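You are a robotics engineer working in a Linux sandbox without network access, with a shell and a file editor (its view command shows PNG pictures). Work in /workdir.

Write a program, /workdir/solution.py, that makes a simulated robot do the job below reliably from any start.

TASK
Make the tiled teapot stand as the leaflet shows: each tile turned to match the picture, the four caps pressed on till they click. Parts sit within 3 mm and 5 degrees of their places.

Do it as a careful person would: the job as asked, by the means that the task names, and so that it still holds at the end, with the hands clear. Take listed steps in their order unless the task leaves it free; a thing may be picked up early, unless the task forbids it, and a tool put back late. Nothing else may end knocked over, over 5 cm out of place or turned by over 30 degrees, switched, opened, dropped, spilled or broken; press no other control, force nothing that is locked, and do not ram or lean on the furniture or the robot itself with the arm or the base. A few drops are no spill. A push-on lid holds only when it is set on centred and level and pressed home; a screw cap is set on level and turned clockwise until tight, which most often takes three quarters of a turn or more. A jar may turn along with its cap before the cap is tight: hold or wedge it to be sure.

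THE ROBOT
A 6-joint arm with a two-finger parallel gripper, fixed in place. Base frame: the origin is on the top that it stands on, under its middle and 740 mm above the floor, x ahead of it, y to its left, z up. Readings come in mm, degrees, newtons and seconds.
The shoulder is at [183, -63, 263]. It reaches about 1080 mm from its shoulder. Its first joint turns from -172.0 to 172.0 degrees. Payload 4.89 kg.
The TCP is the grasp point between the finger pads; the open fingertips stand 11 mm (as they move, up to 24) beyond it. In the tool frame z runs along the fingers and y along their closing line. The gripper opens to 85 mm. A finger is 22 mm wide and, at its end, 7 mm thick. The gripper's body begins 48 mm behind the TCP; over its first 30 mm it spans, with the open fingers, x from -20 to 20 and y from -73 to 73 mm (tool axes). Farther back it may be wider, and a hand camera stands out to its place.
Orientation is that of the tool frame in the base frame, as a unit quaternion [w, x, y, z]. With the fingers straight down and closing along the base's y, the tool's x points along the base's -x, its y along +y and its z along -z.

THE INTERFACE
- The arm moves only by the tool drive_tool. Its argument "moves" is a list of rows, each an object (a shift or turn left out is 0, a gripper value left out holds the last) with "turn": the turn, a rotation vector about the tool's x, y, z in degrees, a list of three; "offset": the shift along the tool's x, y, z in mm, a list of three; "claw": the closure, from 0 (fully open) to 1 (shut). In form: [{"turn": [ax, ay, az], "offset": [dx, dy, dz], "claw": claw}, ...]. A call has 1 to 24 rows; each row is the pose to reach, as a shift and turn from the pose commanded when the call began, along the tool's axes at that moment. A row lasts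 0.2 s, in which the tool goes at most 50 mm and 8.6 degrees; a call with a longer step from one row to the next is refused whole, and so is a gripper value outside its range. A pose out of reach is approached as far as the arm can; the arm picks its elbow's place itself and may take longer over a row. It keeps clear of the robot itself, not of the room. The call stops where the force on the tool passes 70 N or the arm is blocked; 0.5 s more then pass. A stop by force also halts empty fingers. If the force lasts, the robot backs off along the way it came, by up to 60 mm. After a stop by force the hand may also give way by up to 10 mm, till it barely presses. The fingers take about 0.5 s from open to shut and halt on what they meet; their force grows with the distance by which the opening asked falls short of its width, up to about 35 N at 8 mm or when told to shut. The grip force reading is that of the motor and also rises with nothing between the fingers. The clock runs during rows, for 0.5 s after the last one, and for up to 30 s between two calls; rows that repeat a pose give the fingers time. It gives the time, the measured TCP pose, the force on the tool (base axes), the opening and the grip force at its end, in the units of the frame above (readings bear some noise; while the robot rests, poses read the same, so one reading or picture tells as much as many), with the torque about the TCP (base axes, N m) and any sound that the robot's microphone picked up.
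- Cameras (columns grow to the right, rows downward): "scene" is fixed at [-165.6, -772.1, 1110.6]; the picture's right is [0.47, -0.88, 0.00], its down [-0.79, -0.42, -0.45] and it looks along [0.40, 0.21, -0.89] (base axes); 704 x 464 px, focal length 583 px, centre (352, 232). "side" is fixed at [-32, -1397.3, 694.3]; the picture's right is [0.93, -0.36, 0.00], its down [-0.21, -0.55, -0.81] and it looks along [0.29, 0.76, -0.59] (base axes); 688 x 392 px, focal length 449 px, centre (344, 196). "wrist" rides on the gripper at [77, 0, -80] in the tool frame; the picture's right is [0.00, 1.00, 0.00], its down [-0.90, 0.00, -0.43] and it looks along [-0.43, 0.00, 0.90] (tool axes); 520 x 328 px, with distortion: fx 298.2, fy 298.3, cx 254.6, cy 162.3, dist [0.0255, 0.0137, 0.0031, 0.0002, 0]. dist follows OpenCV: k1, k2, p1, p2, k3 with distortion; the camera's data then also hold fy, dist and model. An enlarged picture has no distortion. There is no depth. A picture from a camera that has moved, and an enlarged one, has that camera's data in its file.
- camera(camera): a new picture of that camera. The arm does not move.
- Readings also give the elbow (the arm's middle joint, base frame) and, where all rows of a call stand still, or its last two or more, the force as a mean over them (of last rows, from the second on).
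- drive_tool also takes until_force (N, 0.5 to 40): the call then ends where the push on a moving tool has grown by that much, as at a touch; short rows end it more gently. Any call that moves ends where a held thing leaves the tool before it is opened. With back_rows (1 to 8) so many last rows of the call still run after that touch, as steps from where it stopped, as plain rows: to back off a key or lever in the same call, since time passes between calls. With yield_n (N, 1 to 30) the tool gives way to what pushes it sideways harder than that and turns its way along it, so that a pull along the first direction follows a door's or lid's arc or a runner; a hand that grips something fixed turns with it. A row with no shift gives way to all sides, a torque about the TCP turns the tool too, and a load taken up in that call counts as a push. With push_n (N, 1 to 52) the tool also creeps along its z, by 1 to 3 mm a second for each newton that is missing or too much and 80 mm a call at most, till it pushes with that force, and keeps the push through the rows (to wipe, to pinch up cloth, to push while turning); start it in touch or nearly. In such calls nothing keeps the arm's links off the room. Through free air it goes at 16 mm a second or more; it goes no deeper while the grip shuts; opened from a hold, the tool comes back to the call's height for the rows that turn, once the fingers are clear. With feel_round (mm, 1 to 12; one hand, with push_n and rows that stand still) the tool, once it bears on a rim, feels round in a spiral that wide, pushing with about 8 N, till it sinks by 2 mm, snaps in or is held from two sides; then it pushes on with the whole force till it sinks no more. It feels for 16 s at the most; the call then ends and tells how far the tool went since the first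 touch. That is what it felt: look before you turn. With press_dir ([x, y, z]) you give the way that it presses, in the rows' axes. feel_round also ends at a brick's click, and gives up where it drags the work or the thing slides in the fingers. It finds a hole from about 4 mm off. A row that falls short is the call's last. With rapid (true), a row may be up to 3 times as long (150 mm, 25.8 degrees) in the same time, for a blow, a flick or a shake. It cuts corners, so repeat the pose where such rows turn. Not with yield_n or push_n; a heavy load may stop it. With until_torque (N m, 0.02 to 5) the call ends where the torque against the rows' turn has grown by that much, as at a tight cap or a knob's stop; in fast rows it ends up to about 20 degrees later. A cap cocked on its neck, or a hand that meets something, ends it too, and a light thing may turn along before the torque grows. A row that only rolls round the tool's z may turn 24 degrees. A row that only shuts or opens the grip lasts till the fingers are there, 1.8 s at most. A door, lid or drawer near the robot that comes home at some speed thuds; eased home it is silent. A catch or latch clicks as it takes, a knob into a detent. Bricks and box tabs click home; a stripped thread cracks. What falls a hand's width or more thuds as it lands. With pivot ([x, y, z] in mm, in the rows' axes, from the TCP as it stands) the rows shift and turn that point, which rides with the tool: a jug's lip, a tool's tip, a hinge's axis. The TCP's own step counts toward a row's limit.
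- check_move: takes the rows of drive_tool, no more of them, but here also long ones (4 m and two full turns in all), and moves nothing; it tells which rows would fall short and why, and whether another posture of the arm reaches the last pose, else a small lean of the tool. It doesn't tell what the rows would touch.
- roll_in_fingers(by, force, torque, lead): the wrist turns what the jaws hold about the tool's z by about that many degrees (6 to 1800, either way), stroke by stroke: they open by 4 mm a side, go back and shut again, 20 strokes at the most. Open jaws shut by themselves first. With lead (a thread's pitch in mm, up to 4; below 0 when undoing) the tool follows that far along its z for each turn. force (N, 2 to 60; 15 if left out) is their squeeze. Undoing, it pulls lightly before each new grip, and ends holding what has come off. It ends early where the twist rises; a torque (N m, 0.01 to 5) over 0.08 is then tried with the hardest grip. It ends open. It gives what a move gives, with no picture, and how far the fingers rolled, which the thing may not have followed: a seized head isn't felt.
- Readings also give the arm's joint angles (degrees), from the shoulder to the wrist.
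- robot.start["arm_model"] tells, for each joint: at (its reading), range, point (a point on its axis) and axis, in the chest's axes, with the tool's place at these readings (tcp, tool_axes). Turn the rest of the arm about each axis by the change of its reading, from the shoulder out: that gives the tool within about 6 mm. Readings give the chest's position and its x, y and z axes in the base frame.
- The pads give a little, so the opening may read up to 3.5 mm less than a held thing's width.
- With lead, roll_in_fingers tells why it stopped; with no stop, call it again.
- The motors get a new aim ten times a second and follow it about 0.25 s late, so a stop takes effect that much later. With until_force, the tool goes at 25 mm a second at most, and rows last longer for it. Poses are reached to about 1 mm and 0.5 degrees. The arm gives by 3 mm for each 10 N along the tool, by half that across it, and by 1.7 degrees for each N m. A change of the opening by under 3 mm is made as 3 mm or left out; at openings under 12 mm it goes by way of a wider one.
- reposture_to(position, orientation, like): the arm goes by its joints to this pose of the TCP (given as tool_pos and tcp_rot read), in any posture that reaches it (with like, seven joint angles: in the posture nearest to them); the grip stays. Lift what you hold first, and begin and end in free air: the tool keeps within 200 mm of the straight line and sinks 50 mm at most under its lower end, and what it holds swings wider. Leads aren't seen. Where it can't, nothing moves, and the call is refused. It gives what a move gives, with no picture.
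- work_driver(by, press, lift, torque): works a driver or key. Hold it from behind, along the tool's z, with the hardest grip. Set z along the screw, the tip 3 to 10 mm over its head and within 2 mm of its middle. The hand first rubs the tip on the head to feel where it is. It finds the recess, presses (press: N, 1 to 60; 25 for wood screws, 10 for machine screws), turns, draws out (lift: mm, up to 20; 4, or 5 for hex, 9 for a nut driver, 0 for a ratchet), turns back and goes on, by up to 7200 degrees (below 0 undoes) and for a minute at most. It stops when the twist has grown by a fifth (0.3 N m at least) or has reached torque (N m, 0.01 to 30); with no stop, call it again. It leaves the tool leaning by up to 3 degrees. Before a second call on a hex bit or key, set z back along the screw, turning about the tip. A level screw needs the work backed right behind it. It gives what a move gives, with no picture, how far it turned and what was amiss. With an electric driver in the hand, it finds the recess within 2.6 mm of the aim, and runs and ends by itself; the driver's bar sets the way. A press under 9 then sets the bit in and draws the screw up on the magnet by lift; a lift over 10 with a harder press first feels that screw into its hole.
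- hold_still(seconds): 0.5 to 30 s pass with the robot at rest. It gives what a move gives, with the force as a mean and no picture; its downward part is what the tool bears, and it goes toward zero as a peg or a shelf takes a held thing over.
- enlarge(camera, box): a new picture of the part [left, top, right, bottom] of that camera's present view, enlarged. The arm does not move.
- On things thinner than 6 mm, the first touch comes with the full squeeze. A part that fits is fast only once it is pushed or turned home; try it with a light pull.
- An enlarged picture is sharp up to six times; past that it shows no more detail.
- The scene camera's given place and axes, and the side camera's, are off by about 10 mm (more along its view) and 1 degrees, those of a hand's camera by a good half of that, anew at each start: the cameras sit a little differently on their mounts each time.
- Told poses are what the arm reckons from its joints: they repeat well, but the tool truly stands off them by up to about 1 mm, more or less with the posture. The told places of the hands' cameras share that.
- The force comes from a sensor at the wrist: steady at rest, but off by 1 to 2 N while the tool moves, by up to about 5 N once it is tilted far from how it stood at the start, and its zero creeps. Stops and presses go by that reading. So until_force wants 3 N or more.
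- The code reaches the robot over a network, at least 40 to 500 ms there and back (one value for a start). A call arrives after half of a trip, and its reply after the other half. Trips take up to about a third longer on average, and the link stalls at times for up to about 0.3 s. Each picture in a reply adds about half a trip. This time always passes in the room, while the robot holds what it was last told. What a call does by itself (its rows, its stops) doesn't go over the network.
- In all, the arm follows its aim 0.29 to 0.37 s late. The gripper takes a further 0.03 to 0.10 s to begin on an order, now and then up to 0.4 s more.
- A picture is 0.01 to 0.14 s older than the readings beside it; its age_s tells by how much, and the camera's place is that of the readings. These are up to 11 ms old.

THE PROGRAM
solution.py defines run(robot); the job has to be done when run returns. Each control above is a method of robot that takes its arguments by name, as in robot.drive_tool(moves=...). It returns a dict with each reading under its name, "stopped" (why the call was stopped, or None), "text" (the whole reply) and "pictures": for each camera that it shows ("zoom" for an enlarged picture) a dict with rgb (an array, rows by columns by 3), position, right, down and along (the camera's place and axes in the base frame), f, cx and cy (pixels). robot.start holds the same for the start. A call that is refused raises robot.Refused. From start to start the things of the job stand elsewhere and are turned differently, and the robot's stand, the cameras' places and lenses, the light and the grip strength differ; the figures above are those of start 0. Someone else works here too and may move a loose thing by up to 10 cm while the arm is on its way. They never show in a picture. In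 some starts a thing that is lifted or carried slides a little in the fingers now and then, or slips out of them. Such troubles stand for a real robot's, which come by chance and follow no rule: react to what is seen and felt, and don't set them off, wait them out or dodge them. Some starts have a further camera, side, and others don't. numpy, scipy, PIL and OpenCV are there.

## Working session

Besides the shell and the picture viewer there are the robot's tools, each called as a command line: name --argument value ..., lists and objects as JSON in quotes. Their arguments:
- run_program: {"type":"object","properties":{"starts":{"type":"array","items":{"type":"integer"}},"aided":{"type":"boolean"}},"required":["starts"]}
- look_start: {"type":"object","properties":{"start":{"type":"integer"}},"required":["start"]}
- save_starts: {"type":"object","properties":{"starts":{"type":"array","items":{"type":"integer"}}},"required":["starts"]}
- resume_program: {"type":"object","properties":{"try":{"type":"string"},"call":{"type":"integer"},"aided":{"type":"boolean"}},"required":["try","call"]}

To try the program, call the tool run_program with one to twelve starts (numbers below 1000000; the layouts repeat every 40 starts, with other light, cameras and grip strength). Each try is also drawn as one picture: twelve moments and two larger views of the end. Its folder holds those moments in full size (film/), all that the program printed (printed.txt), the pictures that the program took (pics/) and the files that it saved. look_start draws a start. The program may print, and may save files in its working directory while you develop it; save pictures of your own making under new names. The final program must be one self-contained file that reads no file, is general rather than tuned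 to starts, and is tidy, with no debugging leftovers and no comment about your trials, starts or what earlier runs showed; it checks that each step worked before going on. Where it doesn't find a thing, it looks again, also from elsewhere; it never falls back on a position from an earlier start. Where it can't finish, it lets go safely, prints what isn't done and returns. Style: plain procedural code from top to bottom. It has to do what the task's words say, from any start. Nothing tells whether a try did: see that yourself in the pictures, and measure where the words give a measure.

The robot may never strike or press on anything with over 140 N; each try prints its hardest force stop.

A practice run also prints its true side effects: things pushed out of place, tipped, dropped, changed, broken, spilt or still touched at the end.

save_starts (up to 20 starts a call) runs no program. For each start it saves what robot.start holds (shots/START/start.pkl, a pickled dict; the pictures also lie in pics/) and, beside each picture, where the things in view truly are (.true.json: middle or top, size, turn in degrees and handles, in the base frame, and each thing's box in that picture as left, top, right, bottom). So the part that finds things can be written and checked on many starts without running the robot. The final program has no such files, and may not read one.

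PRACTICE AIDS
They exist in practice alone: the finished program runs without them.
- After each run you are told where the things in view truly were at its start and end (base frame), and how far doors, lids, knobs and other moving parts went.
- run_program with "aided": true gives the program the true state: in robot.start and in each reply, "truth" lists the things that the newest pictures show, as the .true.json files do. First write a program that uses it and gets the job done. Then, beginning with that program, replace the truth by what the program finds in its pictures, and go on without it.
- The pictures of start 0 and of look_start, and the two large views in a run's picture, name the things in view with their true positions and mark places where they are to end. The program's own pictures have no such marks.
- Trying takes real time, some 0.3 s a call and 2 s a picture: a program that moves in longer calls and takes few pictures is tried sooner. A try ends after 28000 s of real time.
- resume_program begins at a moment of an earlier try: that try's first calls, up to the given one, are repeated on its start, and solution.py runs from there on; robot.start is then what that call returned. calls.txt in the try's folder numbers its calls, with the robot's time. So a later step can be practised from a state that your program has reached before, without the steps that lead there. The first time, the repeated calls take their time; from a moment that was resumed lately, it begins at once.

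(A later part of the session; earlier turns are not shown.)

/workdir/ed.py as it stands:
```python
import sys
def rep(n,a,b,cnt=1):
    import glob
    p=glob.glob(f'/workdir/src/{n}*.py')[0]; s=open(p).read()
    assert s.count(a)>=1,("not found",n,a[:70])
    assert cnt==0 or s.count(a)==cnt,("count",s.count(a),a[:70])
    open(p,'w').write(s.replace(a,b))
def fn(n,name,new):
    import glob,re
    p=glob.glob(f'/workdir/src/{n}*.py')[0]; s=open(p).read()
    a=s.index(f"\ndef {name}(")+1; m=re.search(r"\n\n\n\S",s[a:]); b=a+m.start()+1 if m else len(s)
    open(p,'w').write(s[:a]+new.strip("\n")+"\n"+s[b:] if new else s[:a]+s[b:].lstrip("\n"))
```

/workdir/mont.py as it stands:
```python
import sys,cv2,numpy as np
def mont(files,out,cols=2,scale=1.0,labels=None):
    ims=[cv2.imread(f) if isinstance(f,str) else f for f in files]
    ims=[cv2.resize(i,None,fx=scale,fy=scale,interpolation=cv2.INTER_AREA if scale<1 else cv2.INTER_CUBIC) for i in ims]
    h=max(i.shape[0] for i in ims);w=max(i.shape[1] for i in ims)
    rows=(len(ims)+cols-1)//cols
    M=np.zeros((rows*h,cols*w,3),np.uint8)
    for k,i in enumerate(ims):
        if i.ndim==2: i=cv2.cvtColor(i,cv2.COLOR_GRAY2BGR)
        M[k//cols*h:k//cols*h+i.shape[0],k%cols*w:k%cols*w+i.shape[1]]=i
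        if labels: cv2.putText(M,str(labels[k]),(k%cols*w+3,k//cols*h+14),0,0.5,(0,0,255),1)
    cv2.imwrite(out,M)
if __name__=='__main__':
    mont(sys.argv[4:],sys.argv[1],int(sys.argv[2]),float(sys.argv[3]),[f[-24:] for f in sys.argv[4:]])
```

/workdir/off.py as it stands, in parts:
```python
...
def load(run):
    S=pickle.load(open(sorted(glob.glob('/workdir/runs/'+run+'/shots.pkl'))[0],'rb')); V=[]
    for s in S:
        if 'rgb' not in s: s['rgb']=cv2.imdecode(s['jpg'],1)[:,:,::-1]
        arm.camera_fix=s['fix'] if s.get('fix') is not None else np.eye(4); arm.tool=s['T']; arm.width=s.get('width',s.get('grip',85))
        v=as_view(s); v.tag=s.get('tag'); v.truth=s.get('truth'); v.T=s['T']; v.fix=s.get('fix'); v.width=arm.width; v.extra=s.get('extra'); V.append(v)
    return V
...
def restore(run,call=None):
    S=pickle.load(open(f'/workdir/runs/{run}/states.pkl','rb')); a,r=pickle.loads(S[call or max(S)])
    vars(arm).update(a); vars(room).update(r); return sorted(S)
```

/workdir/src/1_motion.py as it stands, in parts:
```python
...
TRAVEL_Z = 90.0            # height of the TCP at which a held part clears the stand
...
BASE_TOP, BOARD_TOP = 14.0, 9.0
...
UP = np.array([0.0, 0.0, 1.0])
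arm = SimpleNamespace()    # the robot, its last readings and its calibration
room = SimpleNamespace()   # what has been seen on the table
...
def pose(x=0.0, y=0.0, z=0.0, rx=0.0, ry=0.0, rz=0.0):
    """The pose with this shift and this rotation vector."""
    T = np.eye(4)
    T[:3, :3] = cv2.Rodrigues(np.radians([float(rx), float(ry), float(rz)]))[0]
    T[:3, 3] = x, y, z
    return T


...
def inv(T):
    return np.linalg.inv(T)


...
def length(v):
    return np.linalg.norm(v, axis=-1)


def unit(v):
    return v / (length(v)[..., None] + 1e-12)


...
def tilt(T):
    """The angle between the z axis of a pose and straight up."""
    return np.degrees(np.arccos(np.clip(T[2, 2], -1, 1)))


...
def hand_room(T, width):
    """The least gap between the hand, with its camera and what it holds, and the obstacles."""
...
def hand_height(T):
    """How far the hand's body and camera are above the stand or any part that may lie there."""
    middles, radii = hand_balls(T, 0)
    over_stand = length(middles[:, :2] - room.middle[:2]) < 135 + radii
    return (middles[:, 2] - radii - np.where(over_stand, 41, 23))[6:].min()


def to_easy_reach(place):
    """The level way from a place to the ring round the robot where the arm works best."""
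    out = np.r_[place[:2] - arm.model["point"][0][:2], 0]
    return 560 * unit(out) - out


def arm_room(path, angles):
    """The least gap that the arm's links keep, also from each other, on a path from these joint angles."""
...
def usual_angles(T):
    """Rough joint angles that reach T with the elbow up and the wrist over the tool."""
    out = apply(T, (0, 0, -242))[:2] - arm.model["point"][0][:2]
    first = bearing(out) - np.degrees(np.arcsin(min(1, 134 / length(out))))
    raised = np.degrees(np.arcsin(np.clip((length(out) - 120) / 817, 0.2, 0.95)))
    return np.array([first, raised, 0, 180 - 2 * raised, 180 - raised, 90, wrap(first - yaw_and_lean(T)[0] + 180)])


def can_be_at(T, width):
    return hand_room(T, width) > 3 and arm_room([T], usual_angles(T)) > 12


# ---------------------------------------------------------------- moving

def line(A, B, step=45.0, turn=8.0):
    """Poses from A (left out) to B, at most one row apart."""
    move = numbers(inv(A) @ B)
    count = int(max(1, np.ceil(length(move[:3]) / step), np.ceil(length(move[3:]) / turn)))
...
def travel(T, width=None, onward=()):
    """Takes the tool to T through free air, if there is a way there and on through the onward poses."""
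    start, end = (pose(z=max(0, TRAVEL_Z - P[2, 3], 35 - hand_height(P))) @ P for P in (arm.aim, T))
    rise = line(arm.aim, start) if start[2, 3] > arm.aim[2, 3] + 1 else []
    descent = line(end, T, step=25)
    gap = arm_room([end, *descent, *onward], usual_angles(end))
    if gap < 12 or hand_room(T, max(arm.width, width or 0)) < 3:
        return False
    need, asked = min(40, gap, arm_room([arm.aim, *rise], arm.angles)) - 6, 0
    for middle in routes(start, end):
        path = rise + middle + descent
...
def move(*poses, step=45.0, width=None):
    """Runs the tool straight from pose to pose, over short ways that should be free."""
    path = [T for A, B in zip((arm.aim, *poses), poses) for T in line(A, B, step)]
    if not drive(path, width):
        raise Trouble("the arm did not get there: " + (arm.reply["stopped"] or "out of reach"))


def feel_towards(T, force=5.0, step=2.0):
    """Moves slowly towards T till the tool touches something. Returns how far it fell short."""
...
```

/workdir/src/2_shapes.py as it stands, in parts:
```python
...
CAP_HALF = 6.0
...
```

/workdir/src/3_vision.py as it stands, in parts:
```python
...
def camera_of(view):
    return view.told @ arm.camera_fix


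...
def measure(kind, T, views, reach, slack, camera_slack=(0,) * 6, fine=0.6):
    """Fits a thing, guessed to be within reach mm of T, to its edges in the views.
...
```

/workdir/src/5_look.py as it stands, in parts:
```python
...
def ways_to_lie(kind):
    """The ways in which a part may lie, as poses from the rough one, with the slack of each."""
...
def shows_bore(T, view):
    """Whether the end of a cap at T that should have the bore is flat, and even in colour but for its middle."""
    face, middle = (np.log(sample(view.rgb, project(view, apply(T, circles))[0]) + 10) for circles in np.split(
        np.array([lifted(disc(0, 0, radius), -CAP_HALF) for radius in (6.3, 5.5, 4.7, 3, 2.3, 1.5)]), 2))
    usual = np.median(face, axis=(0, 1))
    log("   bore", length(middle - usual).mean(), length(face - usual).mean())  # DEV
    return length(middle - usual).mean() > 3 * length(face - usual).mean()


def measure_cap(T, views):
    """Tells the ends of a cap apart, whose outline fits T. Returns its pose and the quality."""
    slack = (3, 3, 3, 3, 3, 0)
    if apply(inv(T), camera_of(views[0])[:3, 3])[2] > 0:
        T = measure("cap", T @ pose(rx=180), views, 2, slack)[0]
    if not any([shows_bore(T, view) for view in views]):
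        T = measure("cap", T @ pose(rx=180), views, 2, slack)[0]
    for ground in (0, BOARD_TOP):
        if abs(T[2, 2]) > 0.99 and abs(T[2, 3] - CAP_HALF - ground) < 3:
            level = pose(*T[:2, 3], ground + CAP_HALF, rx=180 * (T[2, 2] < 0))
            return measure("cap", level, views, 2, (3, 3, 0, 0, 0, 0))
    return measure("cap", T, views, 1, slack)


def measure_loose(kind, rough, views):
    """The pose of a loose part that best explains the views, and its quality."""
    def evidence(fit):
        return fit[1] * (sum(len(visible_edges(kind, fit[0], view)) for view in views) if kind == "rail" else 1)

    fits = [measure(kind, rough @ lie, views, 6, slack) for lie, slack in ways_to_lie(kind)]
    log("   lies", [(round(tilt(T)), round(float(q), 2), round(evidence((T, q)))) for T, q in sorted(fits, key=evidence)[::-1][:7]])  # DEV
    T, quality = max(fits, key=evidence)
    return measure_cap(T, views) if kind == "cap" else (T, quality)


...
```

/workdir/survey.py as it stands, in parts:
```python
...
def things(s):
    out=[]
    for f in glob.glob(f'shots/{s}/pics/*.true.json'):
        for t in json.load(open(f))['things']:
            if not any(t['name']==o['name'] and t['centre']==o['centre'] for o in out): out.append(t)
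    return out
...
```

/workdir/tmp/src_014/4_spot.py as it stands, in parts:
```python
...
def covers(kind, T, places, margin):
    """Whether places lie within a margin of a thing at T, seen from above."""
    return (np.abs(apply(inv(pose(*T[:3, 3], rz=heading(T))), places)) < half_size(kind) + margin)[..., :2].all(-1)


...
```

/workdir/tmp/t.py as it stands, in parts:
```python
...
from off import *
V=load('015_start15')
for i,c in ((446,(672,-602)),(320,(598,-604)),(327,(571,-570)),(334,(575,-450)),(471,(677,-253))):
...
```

```bash
cd /workdir && cat src/6_handle.py
```

```text
# ---------------------------------------------------------------- picking up and setting down

def lying_frame(kind, T):
    """The frame of a loose part that has the most upright of its axes for z."""
    if kind == "cap":
        T = pose(*T[:3, 3], rz=bearing(T[:2, 2])) @ pose(ry=tilt(T))
        turns = [pose(ry=angle) for angle in (0, -90, 180)]
    else:
        turns = [pose(rx=angle) for angle in (0, 90, 180, 270)]
    frame = min((T @ turn for turn in turns), key=tilt)
    return pose(*T[:3, 3], rz=heading(frame)) if tilt(frame) < (8 if kind == "cap" else 2) else frame


def grasp_pose(kind, T, frame, pitch):
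    """The tool pose that grips a part at T across the y axis of a frame on it, and the width."""
    half = np.abs((inv(frame) @ T)[:3, :3]).round() @ half_size(kind)
    if kind == "cap":
        half = np.where(np.abs((inv(frame) @ T)[:3, 2]) > 0.7, CAP_HALF, half_size(kind)[0])
    # A rail that is not a lower one is held by its top alone.
    below = 6 - half[2] if kind == "rail" and tilt(T) > 45 else half[2] - 2
    slope = np.radians(abs(pitch))
    aside = 11 * np.cos(slope)
    if kind == "cap" and pitch:
        aside = min(aside, (below * np.cos(slope) - 1) / np.sin(slope))
    low_corner = np.array([-11 * np.sign(pitch), 0, tip_reach(2 * half[1])])
    # A rail is held so far off its middle that the camera sees one of its ends.
    along = 93 - (arm.camera_mount @ arm.camera_fix)[0, 3] if kind == "rail" else 0
    grasp = frame @ pose(along - aside * np.sign(pitch), 0, -below, rx=180) @ pose(ry=pitch) @ pose(*-low_corner)
    too_low = max(0, 1.5 - fingertips(grasp, 2 * half[1])[:, 2].min())
    return pose(*frame[:3, 2] * too_low / frame[2, 2]) @ grasp, 2 * half[1]


def fingertips(T, width):
    """The outer corners of the fingertips, opened a little from this width."""
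    return apply(T, box_corners((-11, -width / 2 - 10, tip_reach(width)), (11, width / 2 + 10, tip_reach(width))))


def edge_map(kind, T, view):
    """Where a view shows edges of things other than the part at T."""
    scale = project(view, T[:3, 3])[1]
    shades = cv2.GaussianBlur(np.log(view.rgb + 15), (0, 0), 0.6 * scale)
    steepness = length(np.dstack(np.gradient(shades, axis=(0, 1)))) * scale
    bare = SimpleNamespace(**{**vars(view), "clear": view.clear.copy()})
    for corner in box_corners((-1.5, -1.5, 0), (1.5, 1.5, 0)):
        hide(bare, shell(kind, T) + corner)
    return np.float32(steepness > 0.13) * bare.clear


def clutter(frame, width, views, edge_maps):
    """The share of the ground under the open fingers that is crossed by edges of other things."""
    across = width / 2 + np.arange(1, 14)
    ground = apply(frame, np.dstack(np.meshgrid(np.arange(-13, 14), np.r_[across, -across], 0)))
    return np.mean([sample(edges, project(view, ground)[0]) for view, edges in zip(views, edge_maps)])


def seats(place, grip, width):
    """The poses in the base's frame in which a part that is held like this can be put in."""
    # With the camera over the stand, a cap is seen against the table, not against the wood.
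    yaw = bearing((room.base - room.base @ place.pose)[:2, 3]) if place.kind == "cap" else present_yaw()
    found = []
    for turn in range(0, 360, place.symmetry):
        seat = place.pose @ pose(rz=turn)
        T = pose(*place.entry) @ seat @ inv(grip)
        if tilt(T) > 165 and (place.closing is None or abs(T[place.closing, 1]) > 0.9):
            found.append((abs(wrap(yaw_and_lean(room.base @ T)[0] - yaw)), turn, seat, room.base @ T))
    for _, _, seat, T in sorted(found):
        if all(can_be_at(T @ pose(rz=turn), width + 10) for turn in (-3, 3)):
            yield seat


def grasp_plans(place, T, views):
    """Ways to grip a part, the best first: the tool pose, the width, how the tool has to stand
    to set the part down, and whether the grip is square, so that it can go straight to its place."""
    kind, frame = place.kind, lying_frame(place.kind, T)
    edge_maps = [edge_map(kind, T, view) for view in views]
    turn_over = upset(T, place) > 50
    on_side = abs(tilt(T) - 90) < 45
    plans = []
    for turn in range(0, 360, 180 if kind == "rail" or on_side else 15 if kind == "cap" else 90):
        turned = frame @ pose(rz=turn)
        cost = 200 * clutter(turned, grasp_pose(kind, T, turned, 0)[1], views, edge_maps)
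        cost += 150 * sum(apart(T, other) < 10 and abs(turned[:3, 1] @ other[:3, 1]) > 0.9 for other in room.blocked)
        cost += abs(wrap(heading(turned) - present_yaw())) / 40
        for pitch in (0, 10, -10, 20, -20, 30, -30, 40, 50):
            grasp, width = grasp_pose(kind, T, turned, pitch)
            tight = max(0, 15 - hand_room(grasp, width + 9))
            plans.append((cost + tight + abs(pitch) + 100, grasp, width, pose(ry=pitch), False))
            if not turn_over and pitch == 0:
                plans.append((cost + tight, grasp, width, np.eye(4), True))
            elif turn_over and pitch == (50 if kind == "cap" else 0):
                for stance in [pose(ry=-33)] if kind == "cap" else [pose(rx=50), pose(rx=-50)]:
                    if upset(pose(rx=180) @ stance @ inv(grasp) @ T, place) < upset(T, place) - 30:
                        plans.append((cost + tight, grasp, width, stance, False))
    for cost, grasp, width, stance, direct in sorted(plans, key=lambda plan: plan[0]):
        if hand_height(grasp) > 2 and can_be_at(grasp, width + 9):
            if not direct or next(seats(place, inv(grasp) @ T, width), None) is not None:
                log("plan cost", cost, "yaw", yaw_and_lean(grasp)[0], "lean", 180 - tilt(grasp), "stance", numbers(stance)[3:], direct, "room", hand_room(grasp, width + 9))  # DEV
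                yield grasp, width, stance, direct


def hold(width):
    """Drives the fingers to this opening and waits for them."""
    move(arm.aim, width=width)


def sits_in_fingers():
    """Measures how the part sits in the fingers. False if it is gone, or has slid beyond telling.

    One picture gives a tile's whole pose, but that of a plain part only while it stays as it was gripped.
    """
    DEV.tag = "held"  # DEV
    held = arm.held
    slack = {"rail": (4, 0.1, 0.1, 0.1, 0.6, 0.1), "cap": (2, 2, 0.1, 0.5, 0.5, 0)}.get(held.kind, (6, 6, 6, 9, 9, 9))
    view = take_view(shell(held.kind, arm.tool @ held.grip), 10, of_held=True)
    expected = arm.tool @ held.grip
    for reach in (2.5, 6, 12) if held.kind in TILES else (2.5,):
        T, quality = measure(held.kind, expected, [view], reach, slack)
        log("held", numbers(inv(arm.tool) @ T @ inv(expected) @ arm.tool)[3:], (inv(arm.tool) @ T)[:3, 3] - held.grip[:3, 3], "at", (inv(arm.tool) @ T)[:3, 3], "q", quality, "w", arm.width, dev_truth(held.kind, T)); dev_mark(held.kind, T)  # DEV
        if quality > 0.7 if held.kind in TILES else quality > 0.5 and shifted(held.kind, T, expected) < 2:
            held.grip = inv(arm.tool) @ T
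            return True
    return False


def pick_up(place, T, views):
    """Picks up the part at T. Returns whether it is held so that it can go to its place."""
    kind, up = place.kind, lying_frame(place.kind, T)[:3, 2]
    for grasp, width, stance, direct in grasp_plans(place, T, views):
        if travel(pose(*45 * up) @ grasp, width + 9, [grasp]):
            break
    else:
        raise Trouble(f"the {kind} is out of the hand's reach")

    DEV.tag = "pregrasp"  # DEV
    now, quality = measure(kind, T, [take_view(shell(kind, T), 10)], 3, (2, 2, 0.5, 0.3, 0.3, 1))
    log("pregrasp", numbers(inv(T) @ now), quality); dev_mark(kind, now)  # DEV
    if quality < 0.5 or apart(now, T) > 2.5:
        raise Trouble(f"the {kind} is no longer where it was seen")
    grasp = pose(*(now - T)[:2, 3]) @ grasp
    move(pose(*18 * up) @ grasp, step=15)
    if feel_towards(grasp, step=3) > 1:
        room.blocked.append(grasp)
        move(pose(*30 * up) @ grasp, step=15)
        raise Trouble(f"the fingers met something on their way round the {kind}")

    hold(max(0, width - 14))
    log("gripped", arm.width, "of", width, "force", arm.force, numbers(inv(grasp) @ arm.tool))  # DEV
    if not -4.5 < arm.width - width < 2:
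        hold(width + 9)
        raise Trouble(f"the fingers missed the {kind}")
    grip = inv(arm.tool) @ now
    arm.held = SimpleNamespace(kind=kind, width=width, stance=stance, grip=pose(y=-grip[1, 3]) @ grip)
    if feel_towards(pose(z=40) @ grasp, 10, 4) or not sits_in_fingers():
        feel_towards(grasp, 4, 4)
        release()
        raise Trouble(f"the {kind} did not come up cleanly")
    room.hints = [hint for hint in room.hints if not covers(kind, T, hint.pose[:3, 3], 8)]
    return direct


def release(way=UP):
    """Opens the fingers just enough and draws them away."""
    held, arm.held = arm.held, None
    hold(held.width + 6)
    move(pose(*30 * way) @ arm.aim, step=10)


def set_down():
    """Sets the held part down on the bare table, to be picked up anew."""
    held = arm.held
    middle = free_spot(60 if held.kind in TILES else 125)
    for yaw in yaws_near(present_yaw()):
        T = downward(middle, yaw) @ held.stance
        T = pose(*middle - (T @ held.grip)[:3, 3]) @ T
        T = pose(z=-np.r_[shell(held.kind, T @ held.grip), fingertips(T, held.width)][:, 2].min()) @ T
        if hand_height(T) > -20 and hand_room(T, held.width) > 20 and travel(pose(z=30) @ T, None, [T]):
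            break
    else:
        raise Trouble("the free place on the table is out of reach")
    feel_towards(pose(z=-6) @ T, 4, 3)
    log("set down", arm.tool[2, 3] - T[2, 3], numbers(arm.tool @ held.grip)[:3], tilt(arm.tool @ held.grip))  # DEV
    add_hint(held.kind, at_height(arm.tool @ held.grip, 8), 1.5)
    release(-T[:3, 2])


def fetch(place):
    """Gets a part for a place into the hand, by way of the bare table if it lies badly."""
    for _ in range(6):
        if pick_up(place, *find_part(place)):
            return
        set_down()
    raise Trouble(f"no {place.kind} could be turned the right way up")


# ---------------------------------------------------------------- putting parts in

def check_base():
    """Looks whether the base still stands where it did, and measures it anew if not."""
    T, quality = measure("base", room.base, corner_views(square_yaw()), 3, (2, 2, 0, 0, 0, 1))
    log("base check", numbers(inv(room.base) @ T)[[0, 1, 5]], quality); dev_mark("base", T)  # DEV
    if quality < 0.5 or shifted("base", T, room.base) > 1.2:
        measure_base(12 if quality < 0.5 else 4)


def line_up(goal, lift):
    """Holds the part this high over its goal, approaching anew if the arm lands badly."""
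    grip = arm.held.grip
    T = pose(z=lift) @ goal @ inv(grip)
    ends = np.outer((-1, 1), half_size(arm.held.kind) * (1, 1, 0))
    for attempt in range(3):
        move(pose(2, 2, 3) @ T @ pose(rz=1.2 + 0.1 * attempt), T, T)
        off = (apply(arm.tool @ grip, ends) - apply(goal, ends))[:, :2]
        if length(off).max() < 0.65:
            break
    log("lined up", attempt, off.ravel())  # DEV


def lower(place, goal):
    """Lowers the held part towards its goal, feeling round for the pins if it bears on them.

    Returns whether it has gone in. One that has slid onto a pin is not pulled off again.
    """
    def height():
        return (arm.tool @ arm.held.grip - goal)[2, 3]

    line_up(goal, place.lift)
    feel_towards(pose(z=-place.lift - (0 if place.entry[2] else 2.5)) @ arm.aim)
    log("lowered", numbers(inv(goal) @ arm.tool @ arm.held.grip), "F", arm.force, arm.reply["wrist_torque"])  # DEV
    gone_in = 4.5 if place.kind in TILES else place.lift - 8.5
    for width in () if place.kind in TILES else (1.5, 3):
        if height() > gone_in:
            push_down(8, feel_round=width)
            log("felt round", numbers(inv(goal) @ arm.tool @ arm.held.grip), "F", arm.force, arm.reply["wrist_torque"])  # DEV
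    if height() < -1:
        move(pose(z=-height()) @ arm.aim)
    return height() < gone_in and apart(arm.tool @ arm.held.grip, goal) < 6


def slot_middle(place):
    """How far the middle of the gap that a tile goes into lies off its place, along y."""
    sides = [other.seen[1, 3] + np.sign(place.pose[1, 3] - other.pose[1, 3]) * half_size(other.kind)[1]
             for other in room.places if other.seen is not None
             and 1 < abs(other.pose[1, 3] - place.pose[1, 3]) < 50
             and abs(other.pose[0, 3] - place.pose[0, 3]) < half_size(other.kind)[0]]
    return np.mean(sides) - place.pose[1, 3] if place.kind in TILES and len(sides) == 2 else 0.0


def put_in(place):
    """Lowers the held part into its place and lets go of it there."""
    check_base()
    for attempt, dy in enumerate((0, 0.6, -0.6, 0, 1.1, -1.1) if place.kind in TILES else (0, 0, 0, 0)):
        if attempt == 3:
            measure_base(3)
        for seat in seats(place, arm.held.grip, arm.held.width):
            home = room.base @ pose(y=dy + slot_middle(place)) @ seat
            goal = pose(*room.base[:3, :3] @ place.entry) @ home
            T = goal @ inv(arm.held.grip)
            if travel(pose(z=40) @ T, None, [T]):
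                break
        else:
            raise Trouble(f"the arm cannot bring the {place.kind} to its place like this")
        if not sits_in_fingers():
            raise Trouble(f"the {place.kind} has slid in the fingers")
        if lower(place, goal):
            if place.kind == "border tile" and place.entry[0]:
                move(pose(z=1) @ arm.aim)
                feel_towards(pose(*(home - goal)[:2, 3]) @ arm.aim)
            release()
            return
        move(pose(z=12) @ arm.aim, step=6)
    raise Trouble(f"the {place.kind} does not go into its place")


def fingertips_to(point, yaws):
    """Brings the shut fingertips to a point in the base's frame."""
    for yaw in sorted(heading(room.base) + np.array(yaws), key=lambda yaw: abs(wrap(yaw - present_yaw()))):
        T = downward(apply(room.base, point) + tip_reach(0) * UP, yaw)
        if travel(T, 0, [pose(z=-20) @ T]):
            return
    raise Trouble("the fingertips cannot get to the stand")


def measure_placed(place, views):
    """The pose in the base's frame at which the views show the part in a place, or None."""
    slack = (5, 5, 0.2, 1, 1, 4) if place.kind in TILES else (0.3, 0.1, 0.1, 0, 0, 0.05)
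    guesses = [room.base @ pose(x) @ place.pose for x in np.unique(np.linspace(0, place.entry[0], 3))]
    T, quality = max((measure(place.kind, T, views, 4, slack) for T in guesses), key=lambda fit: fit[1])
    log("placed", place.kind, (inv(room.base) @ T - place.pose)[:3, 3], numbers(inv(room.base @ place.pose) @ T)[3:], "q", quality); dev_mark(place.kind, T)  # DEV
    return inv(room.base) @ T if quality > (0.6 if place.kind in TILES else 0.45) else None


def look_at_placed(place):
    """Looks closely at the tile or rail in a place. Returns its pose in the base's frame, or None."""
    DEV.tag = "placed"  # DEV
    home = room.base @ place.pose
    yaw = present_yaw() if place.kind in TILES else bearing((home - room.base)[:2, 3])
    for turn in (0, 50, -50):
        if look_at(home[:3, 3], 190, yaws_near(yaw + turn)):
            view = take_view(shell(place.kind, home), 18)
            seen = measure_placed(place, [view if place.kind in TILES else without_fitted(view)])
            if seen is not None:
                return seen
    return None


def sticks_out(place, seen):
    """Whether a part is a tile that is in the way of an upper rail that is still to come."""
    sides = [np.sign(other.pose[0, 3]) for other in room.places if other.kind == "rail" and other.seen is None]
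    return place.kind in TILES and any((shell(place.kind, seen)[:, 0] * side).max() > 72.7 for side in sides)


def sits_well(place, seen):
    if seen is None or sticks_out(place, seen):
        return False
    off = numbers(inv(place.pose) @ seen)
    return length(off[:3]) < 2.4 and length(off[3:]) < 4


def push_tile_in(place, seen):
    """Pushes a tile along the lower rails, from its outer side, up to its place."""
    out = np.sign(place.pose[0, 3])
    start = seen[0, 3] + out * (TILE_HALF + FINGER_HALF + 3)
    fingertips_to((start, seen[1, 3], 38), (0, 180))
    if feel_towards(pose(z=-19) @ arm.aim, step=4) > 2:
        raise Trouble("the fingertips met something beside the tile")
    way = (out * (71.9 + FINGER_HALF) - start) * room.base[:3, 0]
    short = feel_towards(pose(*way) @ arm.aim, 8, 3)
    log("pushed, short", short, arm.force, (inv(room.base) @ arm.tool)[:3, 3])  # DEV
    move(pose(*-4 * unit(way)) @ arm.aim, pose(*-4 * unit(way) + 25 * UP) @ arm.aim)


def press_rail(place):
    """Presses a rail down, end by end, till both ends are felt to be at their height."""
    heights = [np.inf]
    for end in (-55, 55) * 3:
        fingertips_to(apply(place.pose, (end, 0, 0)) + 36 * UP, heading(place.pose) + np.array([0, 180]))
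        heights.append(feel_towards(pose(z=-36) @ arm.aim, 10, 3) - half_size("rail")[2])
        log("rail top", tip_height(), heights[-1], arm.force)  # DEV
        if heights[-1] > 3:     # its shoulder bears on the rail below, and has to be rubbed off it
            way = -0.05 * end * (room.base @ place.pose)[:3, 0]
            move(pose(z=-3) @ arm.aim, pose(*way - 4 * UP) @ arm.aim, step=1)
        move(pose(z=20) @ arm.aim)
        if np.abs(heights[-2:]).max() < 1.6:
            return
    raise Trouble("the rail does not lie flat in its place")


def press_cap(place):
    """Presses a cap down on its pin, harder and harder, till it clicks."""
    for _ in range(2):
        if arm.clicks:
            return
        fingertips_to(place.pose[:3, 3] + 22 * UP, range(0, 360, 45))
        if not 5 < feel_towards(pose(z=-22) @ arm.aim, 4) < 12:
            raise Trouble("the cap is not felt on its pin")
        log("cap top", tip_height(), arm.force)  # DEV
        for force in (18, 30, 42, 52):
            if not arm.clicks:
                push_down(force)
                log("pressed", force, tip_height(), arm.force)  # DEV
        move(pose(z=45) @ arm.aim, step=10)
    if not arm.clicks:
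        raise Trouble("the cap does not click")


def settle(place):
    """Brings the part that is in a place fully home, and makes sure that it is."""
    place.seen = None
    add_hint(place.kind, room.base @ place.pose, 3)
    if place.kind == "cap":
        press_cap(place)
    if place.kind == "rail":
        press_rail(place)
        check_base()
    for _ in range(4):
        seen = place.pose if place.kind == "cap" else look_at_placed(place)
        if sits_well(place, seen):
            place.seen = seen
            room.hints = [hint for hint in room.hints if apart(hint.pose, room.base @ seen) > 10]
            return
        if seen is None or not sticks_out(place, seen):
            break
        push_tile_in(place, seen)
    raise Trouble(f"the {place.kind} does not sit in its place")


def review():
    """Looks over the tiles that are in, and settles any that has shifted."""
    DEV.tag = "review"  # DEV
    check_base()
    views = [take_view(shell("base", room.base)) for yaw in square_yaw() + np.array([0, 180])
             if look_at(apply(room.base, 27 * UP), 250, yaws_near(yaw))]
    for place in room.places:
        if place.kind in TILES and place.seen is not None and not sits_well(place, measure_placed(place, views)):
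            settle(place)
```

```bash
cd /workdir && cat src/7_main.py src/dev.py src/x_exp.py; cat off.py; cat lg
```

```text
# ---------------------------------------------------------------- the job

def leaflet_places():
    """The parts' places in the base's frame, in the leaflet's order.

    A part is let go of at its place plus entry, after coming straight down by lift.
    closing is the axis along which there is room for the fingers.
    """
    def place(kind, T, symmetry, lift, closing=None, entry=(0, 0, 0)):
        return SimpleNamespace(kind=kind, pose=T, symmetry=symmetry, lift=lift, closing=closing,
                               entry=np.array(entry, float), seen=None)

    rail_z, tile_z, cap_z = BASE_TOP + 7, BASE_TOP + TILE_THICK / 2, BASE_TOP + 14 + CAP_HALF
    places = [place("rail", pose(0, y, rail_z), 180, 27) for y in (-PIN_AT, PIN_AT)]
    places.append(place("flower tile", pose(z=tile_z), 90, 18))
    for turn, out in ((90, 0), (270, 0), (0, 1), (180, -1)):
        places.append(place("border tile", pose(rz=turn) @ pose(TILE_PITCH, 0, tile_z), 360, 18,
                            abs(out), (3 * out, 0, 0)))
    for turn, out in ((0, 1), (90, -1), (180, -1), (270, 1)):
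        places.append(place("corner tile", pose(rz=turn) @ pose(TILE_PITCH, TILE_PITCH, tile_z), 360, 18,
                            0, (18 * out, 0, 0)))
    places += [place("rail", pose(x, 0, rail_z, rz=90) @ pose(rx=180), 180, 14, entry=(0, 0, 6.5))
               for x in (-PIN_AT, PIN_AT)]
    return places + [place("cap", pose(rz=turn) @ pose(PIN_AT, PIN_AT, cap_z), 15, 15.5) for turn in range(0, 360, 90)]


def begin(robot):
    """Takes in the first readings. The scene camera is aimed at the middle of the work area."""
    start = robot.start
    arm.robot, arm.chest, arm.held = robot, start["chest position"], None
    arm.model = {name: np.array(value, float) for name, value in start["arm_model"].items()}
    arm.clicks, arm.adrift = 0, False
    note(start)
    arm.aim, arm.camera_fix = arm.tool, np.eye(4)
    arm.lens = as_view(start["pictures"]["wrist"])
    arm.camera_mount, arm.pictures = inv(arm.tool) @ arm.lens.told, 1
    eye, along = (np.array(start["pictures"]["scene"][key]) for key in ("position", "along"))
    room.middle = eye - along * eye[2] / along[2]
    room.leaflet, room.base, room.known, room.surveys, room.hints, room.blocked = None, None, False, 0, [], []
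    room.places = leaflet_places()


def let_go():
    """Ends a step that went wrong with an empty hand."""
    if arm.held:
        note(arm.robot.hold_still(seconds=1))
        if arm.width > arm.held.width - 5:
            set_down()
        else:
            add_hint(arm.held.kind, at_height(arm.tool @ arm.held.grip, 10), 3)
            arm.held = None


def next_step(wary):
    """Does the next thing that the leaflet asks for. Returns False when nothing is left."""
    let_go()
    if not room.known:
        views = survey()
        find_base_and_leaflet(views)
        calibrate()
        room.leaflet = measure("leaflet", room.leaflet, views, 16, LEVEL, fine=8)[0]
        gather_hints(views)
        room.known = True
    place = next((place for place in room.places if place.seen is None), None)
    log("=====", place and place.kind, place and place.pose[:2, 3], dev_state())  # DEV
    if wary or place is None or place.entry[2]:     # the tiles have to be right before an upper rail goes on
        review()
    if place is not None:
        fetch(place)
        arm.clicks = 0
        put_in(place)
        settle(place)
    return place is not None


def withdraw(start):
    """Takes the empty hand well clear of the stand."""
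    try:
        let_go()
        if not travel(start, OPEN):
            look_at(room.middle, 430, yaws_near(present_yaw()))
    except (Trouble, arm.robot.Refused) as trouble:
        print(f"Not done: taking the hand away, as {trouble}.")


def run(robot):
    robot = DevRobot(robot)  # DEV
    begin(robot)
    start, failures, busy = arm.tool, 0, True
    dev_begin(robot)  # DEV
    while busy and failures < 8 and room.surveys < 12:
        try:
            busy, failures = next_step(failures > 1), 0
        except (Trouble, robot.Refused) as trouble:
            failures += 1
            print(f"A step failed: {trouble}.")
            log("TROUBLE", trouble)  # DEV
        finally:  # DEV
            dev_save()  # DEV
    withdraw(start)
    missing = [place.kind for place in room.places if place.seen is None]
    print("Not done: " + ", ".join(missing or ["the last check"]) if busy else "The stand is finished.")
import pickle, time, os
DEV = SimpleNamespace(shots=[], t0=time.time(), tag="", truth=None, file=None if os.environ.get("OFFLINE") else open("log.txt", "w"))
def log(*a):
    np.set_printoptions(precision=2, suppress=True, linewidth=200)
    print("[%4.0f|%3d]" % (getattr(arm, "reply", {}).get("time_s", 0), len(DEV.shots)), *[round(float(x), 2) if isinstance(x, (float, np.floating)) else x for x in a], file=DEV.file, flush=True)
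def dev_note(reply):
    known = ("time_s", "tool_pos", "tcp_rot", "ft_force", "wrist_torque", "grip_width", "grasp_force", "joint angles", "elbow", "joints allow", "chest ", "stops so far")
    extra = [l for l in reply["text"].split("\n") if not l.startswith(known) and "as much as was asked" not in l and "mean" not in l]
    if extra: log("   !!", " | ".join(extra)[:300])
def dev_shot(reply):
    p = dict(reply["pictures"]["zoom"]); p.pop("rgb"); p["jpg"] = cv2.imencode(".jpg", reply["pictures"]["zoom"]["rgb"][:, :, ::-1], [cv2.IMWRITE_JPEG_QUALITY, 95, cv2.IMWRITE_JPEG_SAMPLING_FACTOR, cv2.IMWRITE_JPEG_SAMPLING_FACTOR_444])[1]
    p.update(T=arm.tool, aim=arm.aim, width=arm.width, tag=DEV.tag, truth=reply.get("truth"), fix=getattr(arm, "camera_fix", None), gains=getattr(room, "gains", None)); DEV.shots.append(p)
def dev_save():
    pickle.dump(DEV.shots, open("shots.pkl", "wb"))
def dev_truth(kind, T):
    tr = [t for t in (DEV.shots[-1].get("truth") or []) if kind in t["name"]] if DEV.shots else []
    if not tr: return ""
    t = min(tr, key=lambda t: length(t["centre"] - T[:3, 3]))
    return "| truth off %s yaw %s tilt %s" % (np.round(T[:3, 3] - t["centre"], 1), t.get("yaw"), t.get("tilt"))
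def dev_mark(kind, T):
    if DEV.shots: DEV.shots[-1]["extra"] = (kind, T)
class DevRobot:
    def __init__(self, robot): self.robot, self.calls = robot, 0
    def __getattr__(self, name):
        thing = getattr(self.robot, name)
        if name in ("start", "Refused"): return thing
        def call(**kw):
            self.calls += 1
            return thing(**kw)
        return call
def dev_state():
    a = {k: v for k, v in vars(arm).items() if k not in ("robot", "reply", "lens")}
    a["lens"] = SimpleNamespace(**{k: v for k, v in vars(arm.lens).items() if k not in ("rgb", "light", "clear")})
    r = {k: v for k, v in vars(room).items() if k != "plan"}
    if not os.path.exists("plan.pkl"): pickle.dump(room.plan, open("plan.pkl", "wb"))
    DEV.states[arm.robot.calls] = pickle.dumps((a, r)); pickle.dump(DEV.states, open("states.pkl", "wb"))
    return "call %d" % arm.robot.calls
DEV.states = {}
def dev_resume(robot, run, call):
    a, r = pickle.loads(pickle.load(open(f"/workdir/runs/{run}/states.pkl", "rb"))[call])
    vars(arm).update(a); vars(room).update(r); room.plan = pickle.load(open(f"/workdir/runs/{run}/plan.pkl", "rb"))
    arm.robot = DevRobot(robot); arm.robot.calls = call; note(arm.robot.hold_still(seconds=0.5))
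def tip_height(): return arm.tool[2, 3] - tip_reach(0)
DEV.resume = None
def dev_begin(robot):
    if DEV.resume: dev_resume(robot.robot, *DEV.resume)
_begin = begin
def begin(robot):
    if DEV.resume:
        robot = SimpleNamespace(start=pickle.load(open("/workdir/shots/%d/start.pkl" % (int(DEV.resume[0].split("start")[1]) % 40), "rb")))
    _begin(robot)
def run(robot):
    robot = DevRobot(robot); begin(robot)
    try:
        room.places = [p for p in room.places if p.kind == "cap"]
        for _ in range(2):
            try:
                views = survey(); find_base_and_leaflet(views); calibrate(); gather_hints(views); break
            except Trouble as t: log("TROUBLE", t)
        log("hints", [(h.pose[:2, 3].round(), round(float(h.score), 2)) for h in room.hints])
        odd = []
        for hint in sorted(room.hints, key=lambda h: -h.score)[:4]:
            f = examine("cap", hint)
            if f and tilt(f[0]) > 12: odd.append(f[0])
        for T in odd:
            room.hints = []; add_hint("cap", T, 2)
            try:
                for k in range(5):
                    T, views = find_part(room.places[0])
                    if tilt(T) < 5: log("UPRIGHT after", k); break
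                    pick_up(room.places[0], T, views); set_down()
            except Trouble as t:
                log("TROUBLE", t); let_go()
    finally:
        dev_save()
"""offline helpers"""
import os,glob,pickle,sys,time
os.environ["OFFLINE"]="1"
for f in sorted(glob.glob('/workdir/src/[0-9]_*.py'))+['/workdir/src/dev.py']: exec(compile(open(f).read(),f,'exec'),globals())
from mont import mont
np.set_printoptions(precision=2,suppress=True,linewidth=200)
arm.clicks=0; arm.camera_fix=np.eye(4); room.leaflet=None
def load(run):
    S=pickle.load(open(sorted(glob.glob('/workdir/runs/'+run+'/shots.pkl'))[0],'rb')); V=[]
    for s in S:
        if 'rgb' not in s: s['rgb']=cv2.imdecode(s['jpg'],1)[:,:,::-1]
        arm.camera_fix=s['fix'] if s.get('fix') is not None else np.eye(4); arm.tool=s['T']; arm.width=s.get('width',s.get('grip',85))
        v=as_view(s); v.tag=s.get('tag'); v.truth=s.get('truth'); v.T=s['T']; v.fix=s.get('fix'); v.width=arm.width; v.extra=s.get('extra'); V.append(v)
    return V
def bgr(v,shade=True):
    im=v.rgb[:,:,::-1].astype(np.uint8).copy()
    if shade:
        c,_=cv2.findContours(v.clear,cv2.RETR_LIST,cv2.CHAIN_APPROX_SIMPLE); cv2.drawContours(im,c,-1,(255,255,0),1)
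    return im
def draw(im,kind,T,v,col=(255,0,255),found=False):
    e=visible_edges(kind,T,v)
    for p in project(v,apply(T,e[:,:3]))[0]:
        if 0<=p[0]<im.shape[1]-1 and 0<=p[1]<im.shape[0]-1: im[int(round(p[1])),int(round(p[0]))]=col
    if found:
        E=find_edges(e,T,v,0.6); m=edge_misses([E],T,np.zeros(12))
        for p,n,r in zip(E.pixels,E.outward,m): cv2.line(im,tuple(p.round().astype(int)),tuple((p-n*np.clip(r,-.6,.6)*40).round().astype(int)),(0,0,255) if abs(r)>.3 else (0,255,0),1)
    return im
def truepose(t):
    k=t['name']; k={'frame rail':'rail','corner cap':'cap','slate base':'base'}.get(k,k)
    y=t.get('yaw',0)-{'border tile':90,'corner tile':180}.get(k,0); c=list(t['centre'])
    if k=='base': c[2]=0
    return k,pose(*c,rz=y)@pose(rx=180 if t['tilt']>150 else 0)
def restore(run,call=None):
    S=pickle.load(open(f'/workdir/runs/{run}/states.pkl','rb')); a,r=pickle.loads(S[call or max(S)])
    vars(arm).update(a); vars(room).update(r); return sorted(S)
#!/bin/bash
# lg RUN t0 t1 [width]
grep -v -e 'check:' -e '  lies' -e anchor -e '!! stops so far' runs/$1/log.txt | awk -F'[][|]' -v a=$2 -v b=$3 '$2+0>=a && $2+0<=b' | sed 's/  */ /g' | uniq | cut -c1-${4:-170}
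```

```bash
cd /workdir && cat survey.py | head -40; python - <<'E'
from survey import things
import numpy as np
for s in range(20):
    T=things(s)
    T=T.values() if isinstance(T,dict) else T
    r=sorted([(round(float(np.hypot(t['centre'][0]-60,t['centre'][1]))),t['name'][:8], round(t.get('tilt',0))) for t in T])
    print(s,len(r),r[:2],r[-3:])
E
```

```text
import json,glob,pickle,numpy as np
def things(s):
    out=[]
    for f in glob.glob(f'shots/{s}/pics/*.true.json'):
        for t in json.load(open(f))['things']:
            if not any(t['name']==o['name'] and t['centre']==o['centre'] for o in out): out.append(t)
    return out
if __name__=='__main__':
  for s in range(20):
    d=pickle.load(open(f'shots/{s}/start.pkl','rb'))
    T=things(s)
    print(s,'tool',d['tool_pos'],'J',[round(j) for j in d['joint angles']],list(d['pictures']), [p['rgb'].shape[:2] for p in d['pictures'].values()],d['pictures']['wrist']['f'])
    from collections import Counter
    print('   ',dict(Counter(t['name'].split()[-1] for t in T)),[(t['centre'],t['yaw'],t['size']) for t in T if 'base' in t['name']])
    print('   ',[(t['name'],[int(c) for c in t['centre']],t['tilt']) for t in T if t['tilt'] not in(0,) and not (t['tilt']==180 and 'rail' in t['name'])], set(tuple(t['size']) for t in T if 'base' not in t['name']),[t['tilt'] for t in T if 'rail' in t['name']])
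0 16 [(236, 'border t', 0), (295, 'border t', 0)] [(903, 'frame ra', 180), (925, 'frame ra', 180), (982, 'frame ra', 0)]
1 16 [(236, 'border t', 0), (305, 'corner t', 0)] [(909, 'frame ra', 180), (917, 'corner c', 0), (925, 'frame ra', 180)]
2 16 [(236, 'border t', 0), (285, 'border t', 0)] [(884, 'frame ra', 180), (902, 'frame ra', 180), (940, 'frame ra', 0)]
3 16 [(264, 'frame ra', 180), (291, 'frame ra', 180)] [(917, 'border t', 0), (974, 'border t', 0), (979, 'border t', 0)]
4 16 [(236, 'border t', 0), (305, 'corner t', 0)] [(893, 'frame ra', 180), (916, 'frame ra', 180), (988, 'corner c', 0)]
5 16 [(178, 'corner t', 0), (196, 'corner t', 0)] [(572, 'frame ra', 0), (600, 'frame ra', 180), (631, 'frame ra', 180)]
6 16 [(206, 'border t', 0), (282, 'corner t', 0)] [(877, 'frame ra', 0), (892, 'frame ra', 180), (908, 'frame ra', 180)]
7 16 [(178, 'corner t', 0), (196, 'corner t', 0)] [(591, 'frame ra', 180), (621, 'frame ra', 180), (632, 'corner c', 0)]
8 16 [(286, 'frame ra', 180), (311, 'frame ra', 180)] [(925, 'border t', 0), (980, 'border t', 0), (1000, 'border t', 0)]
9 16 [(236, 'border t', 0), (305, 'border t', 0)] [(891, 'corner c', 0), (904, 'frame ra', 180), (924, 'frame ra', 180)]
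10 16 [(202, 'border t', 0), (264, 'corner t', 0)] [(881, 'frame ra', 180), (904, 'frame ra', 180), (928, 'frame ra', 0)]
11 16 [(196, 'corner t', 0), (208, 'corner t', 0)] [(566, 'frame ra', 0), (595, 'frame ra', 180), (626, 'frame ra', 180)]
12 16 [(202, 'border t', 0), (258, 'corner t', 0)] [(833, 'corner c', 0), (833, 'frame ra', 180), (854, 'frame ra', 180)]
13 16 [(236, 'border t', 0), (305, 'corner t', 0)] [(895, 'frame ra', 180), (914, 'frame ra', 180), (972, 'corner c', 0)]
14 16 [(236, 'border t', 0), (286, 'border t', 0)] [(877, 'frame ra', 0), (895, 'frame ra', 180), (914, 'frame ra', 180)]
15 16 [(153, 'border t', 0), (231, 'corner t', 0)] [(845, 'frame ra', 180), (859, 'corner c', 180), (941, 'frame ra', 5)]
16 16 [(236, 'border t', 0), (283, 'border t', 0)] [(876, 'frame ra', 0), (895, 'frame ra', 180), (915, 'frame ra', 180)]
17 16 [(226, 'corner t', 0), (255, 'corner t', 0)] [(522, 'frame ra', 180), (527, 'corner c', 0), (556, 'frame ra', 180)]
18 16 [(248, 'border t', 0), (284, 'border t', 16)] [(911, 'frame ra', 0), (915, 'frame ra', 180), (936, 'frame ra', 180)]
19 16 [(236, 'border t', 0), (300, 'border t', 0)] [(904, 'frame ra', 0), (914, 'frame ra', 180), (973, 'corner c', 0)]
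```

```bash
cd /workdir && python - <<'E'
from ed import *
rep(5,'> 3 * length(face - usual).mean()','> 5.5 * length(face - usual).mean()')
rep(5,'''    for ground in (0, BOARD_TOP):
        if abs(T[2, 2]) > 0.99 and abs(T[2, 3] - CAP_HALF - ground) < 3:
            level = pose(*T[:2, 3], ground + CAP_HALF, rx=180 * (T[2, 2] < 0))
            return measure("cap", level, views, 2, (3, 3, 0, 0, 0, 0))
    return measure("cap", T, views, 1, slack)
''','''    T, quality = measure("cap", T, views, 1, slack)
    for ground in (0, BOARD_TOP):
        if abs(T[2, 2]) > 0.99 and abs(T[2, 3] - CAP_HALF - ground) < 3:
            level = pose(*T[:2, 3], ground + CAP_HALF, rx=180 * (T[2, 2] < 0))
            T = measure("cap", level, views, 2, (3, 3, 0, 0, 0, 0))[0]
    return T, quality
''')
rep(5,'''    fits = [measure(kind, rough @ lie, views, 6, slack) for lie, slack in ways_to_lie(kind)]
''','''    sight = (camera_of(views[0]) - rough)[:3, 3]
    rises = (8, 16, 24) if covers("base", room.base, rough[:3, 3], 0) else (0,)
    fits = [measure(kind, pose(*rise * sight / sight[2]) @ rough @ lie, views, 6, slack)
            for rise in rises for lie, slack in ways_to_lie(kind)]
''')
rep(1,'''def can_be_at(T, width):
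    return hand_room(T, width) > 3 and arm_room([T], usual_angles(T)) > 12
''','''def can_be_at(T, width):
    return hand_room(T, width) > 3 and arm_room([T], usual_angles(T)) > 12


def above(T, height, up=UP):
    """The tool pose this far above T; a little aslant where the arm's reach asks for it."""
    poses = [pose(*height * (up + slant * unit(to_easy_reach(T[:3, 3])))) @ T for slant in (0, 0.15, 0.3)]
    return next((P for P in poses if arm_room([P], usual_angles(P)) > 12), poses[0])
''')
rep(1,'''(pose(z=max(0, TRAVEL_Z - P[2, 3], 35 - hand_height(P))) @ P for P in (arm.aim, T))''','''(above(P, max(0, TRAVEL_Z - P[2, 3], 35 - hand_height(P))) for P in (arm.aim, T))''')
rep(6,'travel(pose(*45 * up) @ grasp, width + 9, [grasp])','travel(above(grasp, 45, up), width + 9, [grasp])')
rep(6,'move(pose(*18 * up) @ grasp, step=15)','move(above(grasp, 18, up), step=15)')
rep(6,'move(pose(*30 * up) @ grasp, step=15)','move(above(grasp, 30, up), step=15)')
rep(6,'feel_towards(pose(z=40) @ grasp, 10, 4)','feel_towards(above(grasp, 40), 10, 4)')
E
cat > tmp/t1.py <<'E'
from off import *
import off
run='015_start15'
V=load(run); S=pickle.load(open(f'runs/{run}/shots.pkl','rb')); restore(run)
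for i,s in enumerate(S):
    if 'rough' in s:
        rough,n=s['rough']; kind=s['tag'].replace('examine ','')
        if covers("base", room.base, rough[:3,3],0):
            arm.camera_fix=s['fix']; t=time.time()
            T,q=measure_loose(kind,rough,V[i-n+1:i+1]); B=inv(room.base)@T
            O=inv(room.base)@s['extra'][1]
            print(i,kind,B[:3,3],round(tilt(T)),round(q,2),'old',O[:3,3],round(tilt(O)),round(time.time()-t,1), [(t['centre'],t['tilt']) for t in (s['truth'] or []) if kind in t['name'] and length(np.array(t['centre'])-T[:3,3])<30], T[:3,3])
E
PYTHONPATH=. python tmp/t1.py
```

```text
Traceback (most recent call last):
  File "/workdir/tmp/t1.py", line 1, in <module>
    from off import *
  File "/workdir/off.py", line 4, in <module>
    for f in sorted(glob.glob('/workdir/src/[0-9]_*.py'))+['/workdir/src/dev.py']: exec(compile(open(f).read(),f,'exec'),globals())
                                                                                   ~~~~^^^^^^^^^^^^^^^^^^^^^^^^^^^^^^^^^^^^^^^^^^^^
  File "/workdir/src/1_motion.py", line 11, in <module>
    import cv2
ModuleNotFoundError: No module named 'cv2'
```

```bash
cd /workdir && echo $PYTHONPATH; python - < tmp/t1.py
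```

```text
(no output)
```

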